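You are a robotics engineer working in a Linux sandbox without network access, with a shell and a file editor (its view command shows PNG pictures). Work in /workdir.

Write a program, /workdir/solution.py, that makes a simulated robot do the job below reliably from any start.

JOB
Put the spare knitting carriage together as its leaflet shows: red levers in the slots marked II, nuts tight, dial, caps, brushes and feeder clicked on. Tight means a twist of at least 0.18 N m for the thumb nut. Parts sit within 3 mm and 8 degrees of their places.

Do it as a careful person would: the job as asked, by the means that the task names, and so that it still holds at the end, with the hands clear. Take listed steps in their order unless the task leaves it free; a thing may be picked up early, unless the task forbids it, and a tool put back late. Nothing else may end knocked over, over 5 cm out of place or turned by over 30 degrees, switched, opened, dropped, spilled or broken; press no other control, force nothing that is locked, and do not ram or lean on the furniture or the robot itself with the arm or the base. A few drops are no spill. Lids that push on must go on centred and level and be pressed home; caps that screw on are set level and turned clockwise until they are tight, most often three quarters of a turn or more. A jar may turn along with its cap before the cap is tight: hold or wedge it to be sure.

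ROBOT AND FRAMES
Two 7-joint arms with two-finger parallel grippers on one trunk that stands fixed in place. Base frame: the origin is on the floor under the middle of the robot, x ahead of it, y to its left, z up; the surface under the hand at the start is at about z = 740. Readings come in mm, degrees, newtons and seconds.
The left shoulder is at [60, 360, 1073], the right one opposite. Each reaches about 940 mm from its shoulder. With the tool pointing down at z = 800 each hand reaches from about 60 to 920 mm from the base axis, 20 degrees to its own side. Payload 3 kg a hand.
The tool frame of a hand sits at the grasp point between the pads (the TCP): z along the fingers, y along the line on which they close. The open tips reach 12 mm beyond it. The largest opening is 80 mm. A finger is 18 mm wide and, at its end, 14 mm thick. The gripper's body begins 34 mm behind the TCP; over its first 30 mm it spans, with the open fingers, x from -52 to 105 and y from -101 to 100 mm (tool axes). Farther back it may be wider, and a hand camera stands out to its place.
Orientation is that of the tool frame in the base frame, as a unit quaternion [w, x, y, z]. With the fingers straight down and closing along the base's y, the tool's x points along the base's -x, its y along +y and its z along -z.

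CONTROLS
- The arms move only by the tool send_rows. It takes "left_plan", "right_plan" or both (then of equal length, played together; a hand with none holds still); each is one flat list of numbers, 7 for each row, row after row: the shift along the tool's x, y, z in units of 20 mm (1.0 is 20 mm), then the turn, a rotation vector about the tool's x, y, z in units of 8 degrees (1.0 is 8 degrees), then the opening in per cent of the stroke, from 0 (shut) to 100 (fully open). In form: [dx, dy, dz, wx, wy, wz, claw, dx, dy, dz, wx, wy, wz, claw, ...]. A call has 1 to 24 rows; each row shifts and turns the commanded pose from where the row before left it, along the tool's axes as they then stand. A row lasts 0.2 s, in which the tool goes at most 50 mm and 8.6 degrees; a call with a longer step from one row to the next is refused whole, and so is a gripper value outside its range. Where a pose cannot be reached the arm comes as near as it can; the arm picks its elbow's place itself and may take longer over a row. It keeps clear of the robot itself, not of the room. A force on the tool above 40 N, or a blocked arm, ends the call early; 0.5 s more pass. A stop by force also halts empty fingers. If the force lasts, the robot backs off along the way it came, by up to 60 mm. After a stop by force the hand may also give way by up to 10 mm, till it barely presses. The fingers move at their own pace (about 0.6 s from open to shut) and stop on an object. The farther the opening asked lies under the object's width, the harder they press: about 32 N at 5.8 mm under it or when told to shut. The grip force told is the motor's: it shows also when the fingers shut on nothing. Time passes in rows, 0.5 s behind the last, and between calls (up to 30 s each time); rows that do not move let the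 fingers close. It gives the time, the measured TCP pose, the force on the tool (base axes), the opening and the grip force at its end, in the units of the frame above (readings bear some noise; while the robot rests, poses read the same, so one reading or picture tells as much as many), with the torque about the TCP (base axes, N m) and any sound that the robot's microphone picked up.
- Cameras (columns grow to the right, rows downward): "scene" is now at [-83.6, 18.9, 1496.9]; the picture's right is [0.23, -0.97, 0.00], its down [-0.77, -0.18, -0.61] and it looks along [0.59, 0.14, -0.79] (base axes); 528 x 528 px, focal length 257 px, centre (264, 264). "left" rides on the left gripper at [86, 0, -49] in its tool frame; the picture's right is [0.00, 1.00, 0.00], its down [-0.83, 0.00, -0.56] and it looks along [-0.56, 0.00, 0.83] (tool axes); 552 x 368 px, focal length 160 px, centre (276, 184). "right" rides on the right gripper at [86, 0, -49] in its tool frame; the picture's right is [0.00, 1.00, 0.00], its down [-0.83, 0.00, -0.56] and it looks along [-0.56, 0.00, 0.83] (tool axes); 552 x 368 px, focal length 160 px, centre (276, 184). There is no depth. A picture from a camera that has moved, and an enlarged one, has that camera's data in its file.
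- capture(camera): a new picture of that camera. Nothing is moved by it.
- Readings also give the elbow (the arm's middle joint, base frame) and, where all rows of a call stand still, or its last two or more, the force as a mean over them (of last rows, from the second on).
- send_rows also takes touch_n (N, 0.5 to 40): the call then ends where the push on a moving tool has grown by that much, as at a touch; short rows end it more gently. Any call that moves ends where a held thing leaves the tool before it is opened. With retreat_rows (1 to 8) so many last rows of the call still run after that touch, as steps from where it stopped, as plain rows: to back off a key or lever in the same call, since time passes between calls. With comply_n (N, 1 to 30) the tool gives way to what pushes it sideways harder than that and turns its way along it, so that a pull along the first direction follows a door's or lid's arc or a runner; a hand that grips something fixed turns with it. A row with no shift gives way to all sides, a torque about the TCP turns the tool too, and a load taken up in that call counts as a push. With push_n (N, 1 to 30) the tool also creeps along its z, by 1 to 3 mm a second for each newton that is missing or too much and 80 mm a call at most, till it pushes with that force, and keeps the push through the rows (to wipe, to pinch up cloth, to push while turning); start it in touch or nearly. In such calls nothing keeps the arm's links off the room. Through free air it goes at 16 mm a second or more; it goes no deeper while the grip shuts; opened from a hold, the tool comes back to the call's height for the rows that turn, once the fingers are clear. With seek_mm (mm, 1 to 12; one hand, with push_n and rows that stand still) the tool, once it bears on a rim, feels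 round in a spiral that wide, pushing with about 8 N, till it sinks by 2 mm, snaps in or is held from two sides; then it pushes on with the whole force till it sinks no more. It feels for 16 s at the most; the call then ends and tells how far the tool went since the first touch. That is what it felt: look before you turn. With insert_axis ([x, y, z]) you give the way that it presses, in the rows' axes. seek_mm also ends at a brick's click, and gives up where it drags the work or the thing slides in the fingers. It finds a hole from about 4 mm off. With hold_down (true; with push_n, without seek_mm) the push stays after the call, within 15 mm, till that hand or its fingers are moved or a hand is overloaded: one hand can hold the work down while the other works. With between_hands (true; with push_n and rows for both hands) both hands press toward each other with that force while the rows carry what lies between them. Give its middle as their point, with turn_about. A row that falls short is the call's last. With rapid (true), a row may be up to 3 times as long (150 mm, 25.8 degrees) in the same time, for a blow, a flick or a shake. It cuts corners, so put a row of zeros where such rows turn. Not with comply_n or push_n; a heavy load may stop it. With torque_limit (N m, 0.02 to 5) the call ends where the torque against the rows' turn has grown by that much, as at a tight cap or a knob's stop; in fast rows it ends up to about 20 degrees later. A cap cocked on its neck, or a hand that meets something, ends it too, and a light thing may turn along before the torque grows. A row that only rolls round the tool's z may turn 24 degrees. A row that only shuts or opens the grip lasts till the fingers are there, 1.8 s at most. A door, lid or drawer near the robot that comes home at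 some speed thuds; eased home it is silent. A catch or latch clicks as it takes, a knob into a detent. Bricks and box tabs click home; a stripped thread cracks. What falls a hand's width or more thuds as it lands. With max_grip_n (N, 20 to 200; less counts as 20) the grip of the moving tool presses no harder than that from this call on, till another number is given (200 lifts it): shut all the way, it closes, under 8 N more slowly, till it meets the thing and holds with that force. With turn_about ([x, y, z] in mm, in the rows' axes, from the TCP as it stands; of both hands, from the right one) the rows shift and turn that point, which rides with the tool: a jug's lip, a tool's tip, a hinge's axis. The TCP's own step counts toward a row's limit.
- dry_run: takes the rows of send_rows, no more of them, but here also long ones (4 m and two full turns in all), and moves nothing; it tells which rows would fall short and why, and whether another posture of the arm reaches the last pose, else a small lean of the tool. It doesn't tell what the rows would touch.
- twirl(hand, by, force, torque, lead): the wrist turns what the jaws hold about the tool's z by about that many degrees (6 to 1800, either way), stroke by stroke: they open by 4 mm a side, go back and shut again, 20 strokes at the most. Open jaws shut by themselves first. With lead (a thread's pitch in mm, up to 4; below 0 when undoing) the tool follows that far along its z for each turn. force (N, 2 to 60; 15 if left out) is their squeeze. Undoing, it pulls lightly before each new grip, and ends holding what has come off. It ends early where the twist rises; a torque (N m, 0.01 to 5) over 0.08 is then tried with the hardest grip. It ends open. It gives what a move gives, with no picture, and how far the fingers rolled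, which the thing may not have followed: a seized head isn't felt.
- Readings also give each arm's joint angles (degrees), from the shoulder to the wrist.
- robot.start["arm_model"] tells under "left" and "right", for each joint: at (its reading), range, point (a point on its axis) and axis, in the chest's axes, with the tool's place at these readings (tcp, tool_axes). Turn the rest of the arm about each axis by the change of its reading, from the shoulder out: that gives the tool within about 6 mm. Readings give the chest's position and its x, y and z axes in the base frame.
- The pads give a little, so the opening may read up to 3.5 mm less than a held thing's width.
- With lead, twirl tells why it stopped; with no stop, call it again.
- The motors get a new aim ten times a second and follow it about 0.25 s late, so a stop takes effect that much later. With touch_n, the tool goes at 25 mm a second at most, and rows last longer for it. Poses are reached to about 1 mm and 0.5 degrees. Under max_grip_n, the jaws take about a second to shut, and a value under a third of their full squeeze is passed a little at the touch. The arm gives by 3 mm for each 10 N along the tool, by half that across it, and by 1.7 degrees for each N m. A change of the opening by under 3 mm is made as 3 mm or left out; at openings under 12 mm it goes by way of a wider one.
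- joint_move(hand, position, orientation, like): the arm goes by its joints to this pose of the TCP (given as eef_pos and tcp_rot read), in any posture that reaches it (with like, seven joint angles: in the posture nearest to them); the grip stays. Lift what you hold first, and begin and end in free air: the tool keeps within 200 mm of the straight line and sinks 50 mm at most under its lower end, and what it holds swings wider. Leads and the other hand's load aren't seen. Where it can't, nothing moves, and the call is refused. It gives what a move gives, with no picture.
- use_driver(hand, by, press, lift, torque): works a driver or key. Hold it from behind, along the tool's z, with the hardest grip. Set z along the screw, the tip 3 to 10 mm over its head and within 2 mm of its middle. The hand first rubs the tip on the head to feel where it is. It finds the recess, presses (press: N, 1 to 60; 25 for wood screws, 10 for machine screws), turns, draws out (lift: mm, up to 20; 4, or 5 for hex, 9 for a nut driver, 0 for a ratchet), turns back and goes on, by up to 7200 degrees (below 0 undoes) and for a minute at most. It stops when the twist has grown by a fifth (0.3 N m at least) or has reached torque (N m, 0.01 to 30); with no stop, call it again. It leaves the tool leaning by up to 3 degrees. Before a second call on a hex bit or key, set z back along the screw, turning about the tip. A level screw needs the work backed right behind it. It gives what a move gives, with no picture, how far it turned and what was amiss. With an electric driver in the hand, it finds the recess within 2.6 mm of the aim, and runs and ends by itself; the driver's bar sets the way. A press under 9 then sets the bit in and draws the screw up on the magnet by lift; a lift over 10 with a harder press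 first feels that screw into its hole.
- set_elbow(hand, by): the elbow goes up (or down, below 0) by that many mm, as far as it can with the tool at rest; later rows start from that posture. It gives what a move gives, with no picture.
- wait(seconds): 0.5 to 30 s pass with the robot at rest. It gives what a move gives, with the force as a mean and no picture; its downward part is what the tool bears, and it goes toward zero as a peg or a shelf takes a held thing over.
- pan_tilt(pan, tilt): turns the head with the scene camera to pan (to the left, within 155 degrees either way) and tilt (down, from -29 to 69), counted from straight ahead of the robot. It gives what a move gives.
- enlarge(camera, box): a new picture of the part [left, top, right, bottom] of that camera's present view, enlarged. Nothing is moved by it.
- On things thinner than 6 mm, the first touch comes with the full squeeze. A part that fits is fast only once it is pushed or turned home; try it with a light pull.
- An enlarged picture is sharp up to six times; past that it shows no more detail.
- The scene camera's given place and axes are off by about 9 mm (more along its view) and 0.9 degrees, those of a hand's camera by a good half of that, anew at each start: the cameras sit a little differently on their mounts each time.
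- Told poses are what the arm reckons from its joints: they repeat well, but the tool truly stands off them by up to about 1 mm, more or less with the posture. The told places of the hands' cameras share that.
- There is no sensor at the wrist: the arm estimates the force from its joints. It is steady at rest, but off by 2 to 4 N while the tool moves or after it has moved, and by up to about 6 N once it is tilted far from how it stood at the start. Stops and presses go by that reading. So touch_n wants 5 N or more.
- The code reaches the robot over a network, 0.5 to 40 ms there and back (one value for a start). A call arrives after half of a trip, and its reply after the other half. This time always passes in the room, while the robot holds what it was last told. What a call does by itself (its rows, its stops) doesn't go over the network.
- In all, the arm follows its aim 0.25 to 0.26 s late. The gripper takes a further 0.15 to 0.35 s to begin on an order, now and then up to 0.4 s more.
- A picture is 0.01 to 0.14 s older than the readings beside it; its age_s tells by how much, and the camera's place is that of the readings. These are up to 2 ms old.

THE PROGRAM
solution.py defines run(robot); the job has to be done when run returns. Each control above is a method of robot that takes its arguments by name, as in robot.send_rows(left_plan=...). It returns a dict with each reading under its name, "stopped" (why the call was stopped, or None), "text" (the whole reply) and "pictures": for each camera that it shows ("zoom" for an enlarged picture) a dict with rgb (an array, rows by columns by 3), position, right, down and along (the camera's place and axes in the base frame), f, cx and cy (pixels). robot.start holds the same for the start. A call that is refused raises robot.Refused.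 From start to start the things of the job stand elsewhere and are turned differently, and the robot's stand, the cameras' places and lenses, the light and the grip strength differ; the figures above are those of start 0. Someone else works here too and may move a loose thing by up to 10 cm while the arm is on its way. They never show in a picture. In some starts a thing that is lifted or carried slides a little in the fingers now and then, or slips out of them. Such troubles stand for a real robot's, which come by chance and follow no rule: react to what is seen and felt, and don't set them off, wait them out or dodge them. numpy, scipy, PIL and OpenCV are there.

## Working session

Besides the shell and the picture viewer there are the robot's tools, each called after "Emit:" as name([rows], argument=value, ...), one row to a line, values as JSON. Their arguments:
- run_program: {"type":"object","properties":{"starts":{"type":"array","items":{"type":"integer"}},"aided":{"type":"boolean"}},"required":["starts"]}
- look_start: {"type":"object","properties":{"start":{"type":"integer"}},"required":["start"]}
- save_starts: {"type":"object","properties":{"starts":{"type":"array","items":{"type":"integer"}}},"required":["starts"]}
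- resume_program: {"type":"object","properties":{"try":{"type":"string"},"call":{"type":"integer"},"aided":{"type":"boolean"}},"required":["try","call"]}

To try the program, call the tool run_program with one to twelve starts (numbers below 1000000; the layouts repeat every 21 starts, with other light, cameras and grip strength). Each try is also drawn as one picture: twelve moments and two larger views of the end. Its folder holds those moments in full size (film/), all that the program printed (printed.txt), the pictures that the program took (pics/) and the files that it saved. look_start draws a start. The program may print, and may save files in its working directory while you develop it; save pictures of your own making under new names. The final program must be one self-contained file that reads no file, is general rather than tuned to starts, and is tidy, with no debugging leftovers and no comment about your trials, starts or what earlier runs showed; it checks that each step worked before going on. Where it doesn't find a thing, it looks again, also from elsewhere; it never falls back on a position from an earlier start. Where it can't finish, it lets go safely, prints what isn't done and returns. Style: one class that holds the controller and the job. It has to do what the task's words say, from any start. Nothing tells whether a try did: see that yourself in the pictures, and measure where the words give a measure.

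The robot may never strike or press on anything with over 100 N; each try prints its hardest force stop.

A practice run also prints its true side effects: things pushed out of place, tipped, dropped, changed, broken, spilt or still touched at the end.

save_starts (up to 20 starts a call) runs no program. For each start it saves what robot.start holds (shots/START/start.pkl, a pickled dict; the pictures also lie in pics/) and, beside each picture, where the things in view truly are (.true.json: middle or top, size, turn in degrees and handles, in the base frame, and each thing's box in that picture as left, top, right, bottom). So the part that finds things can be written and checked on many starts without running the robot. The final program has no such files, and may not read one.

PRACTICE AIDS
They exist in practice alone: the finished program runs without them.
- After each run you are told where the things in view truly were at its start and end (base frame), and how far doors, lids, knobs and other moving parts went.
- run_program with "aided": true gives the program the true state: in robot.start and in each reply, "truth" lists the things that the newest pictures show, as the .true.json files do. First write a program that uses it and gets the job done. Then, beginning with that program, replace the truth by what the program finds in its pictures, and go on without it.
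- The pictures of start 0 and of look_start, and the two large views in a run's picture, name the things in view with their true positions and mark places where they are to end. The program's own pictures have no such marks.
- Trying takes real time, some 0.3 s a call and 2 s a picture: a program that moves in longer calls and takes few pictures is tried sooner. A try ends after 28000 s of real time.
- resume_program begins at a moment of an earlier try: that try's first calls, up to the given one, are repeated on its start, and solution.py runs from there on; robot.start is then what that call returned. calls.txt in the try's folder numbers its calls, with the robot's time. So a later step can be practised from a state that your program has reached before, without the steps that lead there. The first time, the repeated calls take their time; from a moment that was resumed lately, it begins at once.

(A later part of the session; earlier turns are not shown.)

```bash
cd /workdir && cat src/z_dev.py dev/build.py dev/stats.py dev/plan2.py dev/replay.py
```

```text
# ================================================================ development only
import pickle, time, traceback
_STATE = dict(n=0, k=0, t=0.0, log=[], save=True)


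def note(*items):
    def text(v):
        if isinstance(v, (float, np.floating)):
            return f'{v:.2f}'
        if isinstance(v, (np.ndarray, list, tuple)):
            return '[' + ' '.join(text(u) for u in v) + ']'
        return str(v)
    line = ' '.join([f"{_STATE['n']:3d} {_STATE['t']:4.0f}s"] + [text(v) for v in items])
    if _STATE['save']:
        with open('notes.txt', 'a') as f:
            f.write(line + '\n')
    if not _STATE['save'] or str(items[0]).split()[0] in ('DROPPED', 'TROUBLE', 'ALL', 'EXCEPTION', 'REFUSED'):
        print(line[:60] + line[60:][-200:], flush=True)


def sounds(reply):
    return ' | '.join(l for l in reply['text'].split('\n') if not l.startswith(('t:', 'left_', 'right_', 'chest', 'head', 'stopped', 'left joints', 'right joints')))[:300]


def brief(reply):
    text = reply['stopped'] or ''
    return ('touch' if 'as much as was asked' in text else text[text.find(':') + 1:][:70]) + ' ' + sounds(reply)


class Recorder:
    def __init__(self, robot):
        self._robot, self.start, self.Refused = robot, robot.start, robot.Refused
        self._file = open('log.pkl', 'wb') if _STATE['save'] else None
        self._dump(('start', {}, robot.start))

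    def _dump(self, item):
        if self._file:
            name, args, reply = item
            if isinstance(reply, dict):
                reply = dict(reply, pictures={c: dict(p, rgb=cv2.imencode('.png', np.asarray(p['rgb'], np.uint8))[1]) for c, p in reply.get('pictures', {}).items()})
            pickle.dump((name, args, reply), self._file)
            self._file.flush()

    def __getattr__(self, name):
        def call(**args):
            _STATE['n'] += 1
            try:
                reply = getattr(self._robot, name)(**args)
            except self.Refused as e:
                self._dump((name, args, str(e)))
                note('REFUSED', name, e)
                raise
            _STATE['t'] = reply.get('t', _STATE['t'])
            self._dump((name, args, reply))
            return reply
        return call


_fit_edges, _make_view = fit_edges, make_view


def make_view(*args, **kw):
    return dict(_make_view(*args, **kw), n=_STATE['n'])


def fit_edges(views, shape, poses_of, sigma, reaches, count=250, first=None):
    x, shares = _fit_edges(views, shape, poses_of, sigma, reaches, count, first)
    for view, T, share in zip(views, poses_of(x), shares):
        if 'overlay' not in view:
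            view['overlay'] = np.clip(view['rgb'], 0, 255).astype(np.uint8)[..., ::-1].copy()
        im = view['overlay'] if view['rgb'].shape[0] > 400 else view['overlay'].copy()
        m = match_edges(view, shape, T, 0.6, count)
        for uv, found, s, scale in zip(m['uv'], m['found'], m['strength'], m['scale']):
            good = s > 0.012 and np.linalg.norm(uv - found) / scale < 2.2 * np.hypot(0.12, 0.4 / scale)
            cv2.circle(im, tuple(((uv - 0.5) * 8).astype(int).tolist()), 7, (0, 255, 0) if good else (255, 0, 255), -1, cv2.LINE_AA, 3)
        cv2.imwrite(f"{_STATE.get('dir', '.')}/f{view['n']:03d}.jpg", im, [cv2.IMWRITE_JPEG_QUALITY, 88])
    return x, shares


def inject(job, hand, path, load):
    pass


def checkpoint(job):
    if _STATE['save'] and _STATE.get('saved') != _STATE['n']:
        _STATE['saved'] = _STATE['n']
        state = {k: v for k, v in vars(job).items() if k not in ('robot', 'survey', 'mark_the_rear')}
        state['now'] = {k: v for k, v in job.now.items() if k not in ('pictures', 'arm_model')}
        state['lens'] = {h: dict(v, rgb=np.zeros(v['rgb'].shape[:2] + (0,))) for h, v in job.lens.items()}
        pickle.dump(state, open(f"state{_STATE['n']:03d}.pkl", 'wb'))


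RESUME = None


def run(robot):
    t0 = time.time()
    if RESUME:
        job = Job.__new__(Job)
        vars(job).update(pickle.loads(bytes.fromhex(RESUME[1])), robot=Recorder(robot))
        _STATE['n'] = RESUME[0]
    else:
        job = Job(Recorder(robot))
    try:
        if RESUME:
            job.survey = job.mark_the_rear = lambda: None
        job.run()
    except (Exception, SystemExit):
        note('EXCEPTION', traceback.format_exc()[-700:])
    note('END real', time.time() - t0, 'cpu', time.process_time())
    return job
import glob, sys, re
final = len(sys.argv) > 1 and sys.argv[1] == 'final'
src = ''.join(open(f).read() for f in sorted(glob.glob('/workdir/src/[a-y]_*.py')))
if final:
    src = ''.join(l for l in src.splitlines(True) if not l.rstrip().endswith('#DEV'))
    src = re.sub(r'\n\n\n(?=[ ])', '\n\n', src)
else:
    src += open('/workdir/src/z_dev.py').read()
    for extra in sys.argv[2:]:
        if extra.endswith('.pkl'): src += f"\nRESUME = ({int(re.findall(r'state(\d+)', extra)[0])}, '{open(extra, 'rb').read().hex()}')\n"
        else: src += '\n\n' + open(extra).read()
compile(src, 'solution.py', 'exec')
open('/workdir/solution.py', 'w').write(src)
print(len(src.splitlines()), 'lines')
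import sys,re,collections
S=collections.defaultdict(list)
for run in sys.argv[1:]:
    kind=None
    for l in open(run+'/notes.txt'):
        m=re.search(r'MOVE \d+ (.*?) (fit|fetch) (\w+)',l)
        if m:
            kind=m[1] if m[2]=='fit' else None
            if kind: S[kind].append([m[3][0]])
        elif kind and ' slide ' in l: S[kind][-1].append('|')
        elif kind and ' down [' in l and S[kind][-1][-1]=='|': S[kind][-1].append('%.0f'%float(l.split('[')[1].split(']')[0].split()[2]))
for k,v in S.items(): print(k.ljust(13),' '.join(''.join(x).replace('|','',1).replace('-0','0') for x in v))
from plan1 import *
def sim(n):
    j=job(n); msg=[]; t0=time.time()
    def carry_out(plan,step=None):
        t=plan['thing']
        if plan['fetching'] or plan['cost']>12: msg.append(f"{len(j.fitted)}:{'F' if plan['fetching'] else 'D'} {t['kind']} {plan['hand'][0]}{plan['cost']:.0f}"+(str(tuple(map(int,plan['angles']))).replace(' ','') if any(plan['angles']) else ''))
        t['pose']=plan['goal']; t['in the way']=False
        if not plan['fetching']:
            t.update(step=step,down=True,tight=True); j.loose=without(j.loose,t); j.fitted.append(t)
            if step['how']=='screw': t['pose']=lifted(t['pose'],-6)
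    j.carry_out=carry_out; j.search=lambda t:t.update(astray=False)
    try: j.mark_the_rear(); j.assemble()
    except Trouble as e: msg.append('FAIL '+str(e))
    return f"{n} ({time.time()-t0:.0f}s) "+', '.join(msg)
lib.note=lambda *a:0
if __name__=='__main__':
    from multiprocessing import Pool
    for r in Pool(2).imap(sim,[int(a) for a in sys.argv[1:]] or range(20)): print(r,flush=True)
"""python3 dev/replay.py RUN [own]: plays a run's recorded replies to the present sources (or the run's own solution)."""
import sys, pickle, glob, os, numpy as np, cv2
np.set_printoptions(precision=2, suppress=True, linewidth=170)
def records(run):
    out=[]
    with open(f'{run}/log.pkl','rb') as f:
        while True:
            try: out.append(pickle.load(f))
            except Exception: return out
def full(reply):
    return dict(reply,pictures={c:dict(p,rgb=cv2.imdecode(p['rgb'],1)) for c,p in reply.get('pictures',{}).items()})
class Fake:
    class Refused(Exception): pass
    def __init__(s,run,upto=10**9): s.r=records(run)[:upto+1]; s.k=0; s.start=full(s.r[0][2])
    def __getattr__(s,name):
        def call(**a):
            s.k+=1
            if s.k>=len(s.r): raise SystemExit('end of record')
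            n,_,rep=s.r[s.k]
            if n!=name: raise SystemExit(f'diverged at {s.k}: {name} vs recorded {n}')
            if isinstance(rep,str): raise s.Refused(rep)
            return full(rep)
        return call
def load(run=None):
    G={}
    if run: exec(compile(open(f'{run}/solution.py').read(),f'{run}/solution.py','exec'),G)
    else:
        src=''.join(open(f).read() for f in sorted(glob.glob('/workdir/src/[a-z]_*.py'))); open('/tmp/allz.py','w').write(src); exec(compile(src,'/tmp/allz.py','exec'),G)
    os.makedirs('/tmp/rp',exist_ok=True); G['_STATE'].update(save=False,dir='/tmp/rp'); return G
if __name__=='__main__':
    run=sys.argv[1]; G=load(run if 'own' in sys.argv else None); G['run'](Fake(run))
```

```bash
cd /workdir && sed -n 240,264p src/e_job.py; cat dev/plan1.py dev/lib.py; ls runs | tail -20; python3 dev/stats.py runs/023* runs/024*
```

```text
    def check_carriage(self, hand, goal, load):
        """Looks where the carriage stands round a goal, corrects what is known of it, and gives the goal anew."""
        shape = join(moved(BASE, inv(goal) @ self.base),
                     *[moved(KINDS[thing['kind']]['shape'], inv(goal) @ thing['pose']) for thing in self.fitted])
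        around = apply(goal, ring(circle(45 + KINDS[load['kind']]['size'] / 3, sides=8), 0))
        view = self.photograph(hand, around, 0, [load])
        T, share = self.refine([view], shape, goal, (1.5, 1.5, 0.5, 0.05, 0.05, 0.3), (2.2, 1.4, 0.9, 0.7), 1200)
        note('carriage', T[:3, 3] - goal[:3, 3], wrap(yaw_of(T) - yaw_of(goal)), 'share', share)  #DEV
        if share < 0.5:
            return goal
        change = flat(*T[:2, 3], 0, yaw_of(T) - yaw_of(goal)) @ pose((*-goal[:2, 3], 0))
        self.base = change @ self.base
        for thing in self.fitted:
            thing['pose'] = change @ thing['pose']
        return change @ goal

    def engage(self, plan, step, seek):
        """Lowers the held thing into its guides, feeling round for them by seek mm if need be. True if it went in."""
        thing, hand, entry = plan['thing'], plan['hand'], step['entry']
        self.travel(hand, lifted(plan['goal'] @ inv(thing['held']), entry + 26))
        self.check_hold(hand, thing)
        thing['pose'] = self.tcp(hand) @ thing['held']
        plan['goal'] = self.check_carriage(hand, plan['goal'], thing)
        seat = plan['goal'] @ inv(thing['held'])
from lib import *
import lib
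lib.checkpoint=lambda j:0
LAY=pickle.load(open('/workdir/dev/lays.pkl','rb'))
class R:
    class Refused(Exception): pass
def job(n):
    j=Job.__new__(Job); j.table=740.; j.base,j.leaflet,things=LAY[n]; j.loose=[dict(t) for t in things]; j.fitted=[]
    j.steps=leaflet_steps(-9); j.shunned=[]; j.carrying=None; j.robot=R; return j
import sys, json, glob, time, types, pickle
import numpy as np, cv2
np.set_printoptions(precision=2, suppress=True, linewidth=170)
_src=''.join(open(_f).read() for _f in sorted(glob.glob('/workdir/src/[a-y]_*.py'))); open('/tmp/all.py','w').write(_src)
exec(compile(_src,'/tmp/all.py','exec'))
def note(*a): print(*a)
def pic(fn):
    j=json.load(open(fn+'.json')); j['rgb']=cv2.imread(fn+'.png')[...,::-1].copy(); return j
def truth(n):
    out=[]
    for f in glob.glob(f'/workdir/shots/{n}/pics/*.true.json'):
        for t in json.load(open(f))['things']:
            if not any(o['name']==t['name'] and np.linalg.norm(np.subtract(o['centre'],t['centre']))<3 for o in out): out.append(t)
    return out
def draw(im,view,shape,T,col=None,count=200,z=1):
    s=edge_samples(view,shape,T,count)
    for (u,v),sh in zip(s['uv'],s['shown']):
        if sh: cv2.circle(im,(int((u*z-.5)*8),int((v*z-.5)*8)),5,col or (0,255,0),-1,cv2.LINE_AA,3)
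    return im
def img(view,z=1): return cv2.resize(np.clip(view['rgb'],0,255).astype(np.uint8),None,fx=z,fy=z)
def label(im,t,p=(3,12),col=(255,0,255)): cv2.putText(im,t,(int(p[0]),int(p[1])),0,.42,col,1,cv2.LINE_AA); return im
def sheet(ims,cols,fn='/tmp/m.png',scale=1):
    h=max(i.shape[0] for i in ims); w=max(i.shape[1] for i in ims); M=np.zeros((h*((len(ims)+cols-1)//cols),w*cols,3),np.uint8)
    for k,i in enumerate(ims): M[k//cols*h:k//cols*h+i.shape[0],k%cols*w:k%cols*w+i.shape[1]]=i
    if scale!=1: M=cv2.resize(M,None,fx=scale,fy=scale,interpolation=cv2.INTER_AREA)
    cv2.imwrite(fn,M[...,::-1])
017_start0
018_start0
019_start0
020_start0
021_start0
021_start1
021_start10
021_start16
021_start2
022_start2
023_start0
023_start1
023_start10
023_start16
023_start2
023_start3
024_start16
024_start19
024_start4
024_start6
stitch cam    r0 r0 l0 l0 r-1 l0 l0 l0 l l0 r l0 l0 r0 l l0 l0 l r-1 l0 l0 l0
raising cam   l0 l0 l0 l0 l0 l0 l0 l0 l0
hold lever    l0 r2|0 l0 l0 r1 r1 l0 l0 l0 l0 l0 r0 l13|13 l-1 r-1 l0 l0 l0
slip lever    l0 l0 l0 l0 r-1 r-1 l0 l0 l l0 l0 l0 l0 l0 l0 l0 r0 l0 l0
cover         l1 l1 l1 l1 l1 l1 l2|2 l l l10|9|10 l16|14|16 r15|14|14 r13|17|15 r14|13|0 l13|13|12 l13|13|14 l13|13|12 l1
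tripper       l0 l0 l0 l0 r0 r r0 l-1 l1
ring          l0 l0 l0 l0 r0 l0 l0 l0
dial          r2 l2 r1 l2 r2 r1 l1 l2
handle        l1 l1 l1 l1 l l1 l l0
cap           l1 l2 l2 l2 l1 r1 l1 l2 l8|2 r2 l1 l2
sinker plate  l1 l0 l-1 l l0 l1 l0
nut           l0 l r0 l6|6 l0 l5|0 l0 l0
feeder        l1
brush         l7|1 r7|8
```

```bash
cd /workdir && grep -n "" runs/024_start6/notes.txt | sed -n '/MOVE 14/,$p' | cut -c1-230
```

```text
179:433  781s MOVE 14 sinker plate fit left cost 3.04 [0 0 0] from [410.36 371.46 738.26] to [567.39 248.96 762.32] tilts 0.77 0.01
180:436  784s sight score 0.47 share 0.60 moved [-0.05 0.79 1.34] tilt 1.70
181:440  791s closed 7.50 of 5.80 at [0.59 -0.27 -0.07] F [-1.30 0.00 -0.40] 30.90
182:441  791s held [0.65 0.74] vs plan [0.81 -0.28 -0.21] [-0.01 0.00 0.02]
183:445  797s slide 1.75 [-1.10 0.04 0.20] [0.01 1.54 -0.23] scores [1.25 1.27 1.29 1.40] width 7.50
184:446  797s carriage [0.68 0.30 0.53] 0.05 share 0.86
185:448  803s down [-0.60 0.52 -0.19] F [-1.50 -0.70 2.80] w 7.50  
186:449  804s pushed [-2.20 -0.40 -1.40]
187:453  809s seated [1.24 0.71] 0.10 share 0.63
188:453  809s MOVE 15 nut fit left cost 1.12 [0 0 0] from [732.15 68.90 740.43] to [567.97 206.26 770.33] tilts 0.01 0.01
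189:457  816s sight score 0.89 share 0.83 moved [0.13 0.61 0.10] tilt 0.01
190:461  822s closed 24.60 of 26 at [-0.29 1.09 0.27] F [-0.50 0.30 0.90] 31.10
191:462  822s held [0.84 0.98] vs plan [-0.99 -0.23 0.23] [-0.02 -0.12 0.23]
192:465  826s slide 0.13 [0.08 -0.03 -0.02] [0.12 0.10 0.01] scores [1.63 1.64 1.63 1.63] width 24.60
193:466  826s carriage [0.53 0.24 -0.13] -0.05 share 0.75
194:468  831s down [-0.56 0.60 0.03] F [-1.90 0.50 5.40] w 24.60  
195:472  836s seated [-0.55 0.25] 0.25 share 0.86
196:472  836s stroke left 124.00 from 75.21
197:494  918s nut at [-0.81 -0.45 1.02] [[0.65 0.92] [1.02 0.93] [5.97 0.25]]
198:494  918s MOVE 16 nut fit left cost 3.15 [0 0 0] from [624.14 -184.12 740.40] to [568.78 292.51 770.32] tilts 0.00 0.01
199:498  925s sight score 0.97 share 0.91 moved [-0.33 1.75 0.12] tilt 0.00
200:502  932s closed 24.20 of 26 at [0.49 0.37 -0.42] F [-0.70 -0.10 0.20] 30.70
201:503  932s held [0.90 0.99] vs plan [0.05 -0.24 -0.38] [-0.01 0.08 0.11]
202:507  939s slide 0.14 [0.07 0.01 -0.06] [0.00 0.14 0.00] scores [1.51 1.51 1.51 1.52] width 24.20
203:508  939s carriage [-1.30 -0.47 0.16] -0.34 share 0.55
204:510  944s down [0.05 0.38 0.06] F [0.00 0.00 0.20] w 24.20 touch 
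205:514  948s seated [-0.25 0.37] -0.04 share 0.92
206:514  948s stroke left 119.00 from 44.39
207:537 1025s nut at [0.04 -0.09 1.05] [[1.05 0.87] [1.41 0.87] [4.84 0.27]]
208:537 1025s stroke left 124.00 from 75.03
209:567 1090s twist 0.39 idle [0.09 0.03 -0.06 0.02 0.04] [0.06 0.14 0.02 -0.02 0.08 0.19 0.22 0.20 0.27 0.38 0.42 0.23 0.23 0.07 0.06 0.09 0.42 0.40 0.37] F [0.70 3.20 0.90] 31.00 
210:593 1142s twist 0.29 idle [0.16 0.15 0.13 0.22 0.15] [0.06 0.03 0.16 0.48 0.30 0.06 0.00 0.02 0.03 0.25 0.21 0.40 0.13 0.31 0.09 0.03 0.26 0.45 0.43] F [1.10 4.10 1.60] 30.90 
211:598 1151s nut at [0.88 -0.34 0.90] [[0.53 0.91] [0.90 0.92] [4.91 0.25]]
212:598 1151s stroke left 119.00 from 44.36
213:628 1215s twist 0.08 idle [0.06 0.15 0.11 0.07 0.03] [-0.01 -0.01 0.05 0.13 0.01 0.15 0.13 0.16 0.02 0.15 0.02 -0.01 -0.02 0.17 0.12 0.08 0.10 0.11 0.14] F [-0.60 -1.30 0.60] 31.00 
214:656 1274s twist 0.27 idle [0.06 0.07 0.10 0.14 0.10] [0.16 0.21 0.25 0.24 0.26 0.37 0.20 -0.03 0.10 0.30 0.29 0.24 0.14 0.17 0.04 0.00 0.17 0.33 0.39] F [-1.90 -0.20 0.00] 30.60 
215:682 1327s twist 0.37 idle [0.09 0.09 0.00 0.02 0.03] [0.03 0.02 0.27 0.35 0.46 0.25 0.21 0.16 0.17 0.38 0.42 0.16 0.22 0.32 0.29 -0.08 0.15 0.26 0.20] F [-2.00 0.40 0.10] 30.50 
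216:687 1335s nut at [-0.11 0.13 0.66] [[0.27 0.86] [0.66 0.87] [5.87 0.31]]
217:687 1335s MOVE 17 feeder fetch right cost 48.17 [44 0 0] from [889.82 -44.03 740.16] to [695.00 20.00 740.31] tilts 0.01 0.00
218:693 1348s sight score 0.56 share 0.97 moved [-0.52 0.57 0.00] tilt 0.01
219:697 1354s closed 18.90 of 20 at [-0.02 0.93 0.04] F [-0.90 2.30 1.70] 31.10
220:700 1361s put down [-0.07 1.36 -0.05] [-2.10 3.40 3.90] 18.90  
221:704 1367s MOVE 17 feeder fit left cost 0.37 [0 0 0] from [695.00 20.00 740.31] to [541.71 249.60 764.33] tilts 0.00 0.02
222:710 1380s sight score 0.68 share 1.00 moved [0.44 2.09 0.01] tilt 0.01
223:714 1386s closed 18.70 of 20 at [0.56 0.01 -0.32] F [-0.90 -0.40 0.30] 31.40
224:715 1386s held [1.00 0.99] vs plan [0.60 -0.27 -0.48] [-0.01 0.06 -0.14]
225:718 1391s slide 0.11 [-0.06 0.01 0.05] [0.05 0.09 -0.02] scores [1.63 1.63 1.64 1.63] width 18.70
226:719 1391s carriage [0.02 0.68 0.51] 0.32 share 0.84
227:721 1396s down [0.25 -0.57 1.35] F [-1.90 -0.20 8.30] w 18.70  
228:722 1398s down [-0.15 -0.57 -0.15] F [0.00 -0.60 2.30] w 18.70 touch heard: snap
229:726 1403s seated [-0.19 -1.30] -0.14 share 0.99
230:726 1403s MOVE 18 brush fit left cost 0.17 [0 0 0] from [704.50 -62.72 740.32] to [543.95 331.28 764.31] tilts 0.01 0.02
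231:729 1406s sight score 0.82 share 0.71 moved [-0.01 1.29 -0.02] tilt 0.01
232:733 1413s closed 15.40 of 16 at [0.01 0.23 -0.90] F [-0.30 -0.50 0.00] 31.30
233:734 1413s held [0.77 0.80] vs plan [-0.72 -0.31 -0.66] [0.11 0.47 0.26]
234:738 1420s slide 1.51 [0.78 0.11 1.10] [-0.27 0.38 -0.07] scores [0.86 1.51 1.42 1.52] width 15.20
235:739 1420s carriage [-0.02 -0.83 -0.15] 0.18 share 0.75
236:741 1424s down [0.60 -0.49 7.14] F [-1.10 -1.20 0.50] w 15.20 touch 
237:745 1427s slide 0.35 [-0.22 -0.00 0.14] [0.14 -0.25 0.01] scores [1.44 1.33 1.44 1.43] width 15.20
238:746 1427s carriage [0.14 -0.79 -0.26] 0.03 share 0.71
239:748 1432s down [-0.15 -0.11 1.24] F [-2.00 1.90 5.50] w 15.20  
240:748 1432s down [-0.15 -0.11 1.24] F [-2.00 1.90 5.50] w 15.20  
241:749 1435s down [-0.05 0.29 -1.86] F [-0.10 -0.60 -0.10] w 15.40 touch heard: snap
242:753 1439s seated [-0.33 0.10] 0.20 share 0.71
243:753 1439s MOVE 19 brush fit right cost 4.53 [0 0 0] from [803.13 -115.98 740.40] to [544.23 167.66 764.35] tilts 0.01 0.02
244:755 1442s twisted [75.30 8.70 -95.20 114.80 9.80 66.30 -23.80]
245:759 1450s sight score 0.83 share 0.71 moved [0.12 0.43 -0.17] tilt 0.02
246:763 1456s closed 15.20 of 16 at [0.25 0.66 0.16] F [-1.40 0.40 2.30] 31.00
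247:764 1456s held [0.63 0.81] vs plan [1.49 -0.44 -0.52] [0.16 -0.67 -0.33]
248:767 1462s slide 0.61 [0.20 0.07 -0.14] [-0.41 0.91 0.19] scores [1.50 1.55 1.45 1.51] width 15.20
249:768 1462s carriage [-0.18 -0.30 0.07] 0.05 share 0.68
250:770 1467s down [0.08 -0.35 7.38] F [0.10 0.80 1.30] w 15.20 touch 
251:774 1470s slide 0.66 [0.17 0.05 -0.13] [-0.55 1.12 0.13] scores [1.44 1.46 1.55 1.59] width 15.20
252:775 1470s carriage [-0.11 0.27 0.26] 0.03 share 0.70
253:777 1475s down [-0.21 0.28 8.08] F [0.80 0.90 -1.30] w 15.20 touch 
254:778 1478s down [0.29 -0.72 2.08] F [0.70 1.10 2.00] w 15.20  it sank and bears again, or is held from two sides; the commanded pos the right tool went since the first touch: [-0.1, -1.1, -5.8]
255:779 1481s down [0.09 -1.12 0.28] F [0.50 0.10 0.80] w 15.20 touch heard: snap
256:783 1485s seated [0.13 -0.62] 0.03 share 0.76
257:785 1490s END real 1596.58 cpu 291.81
```

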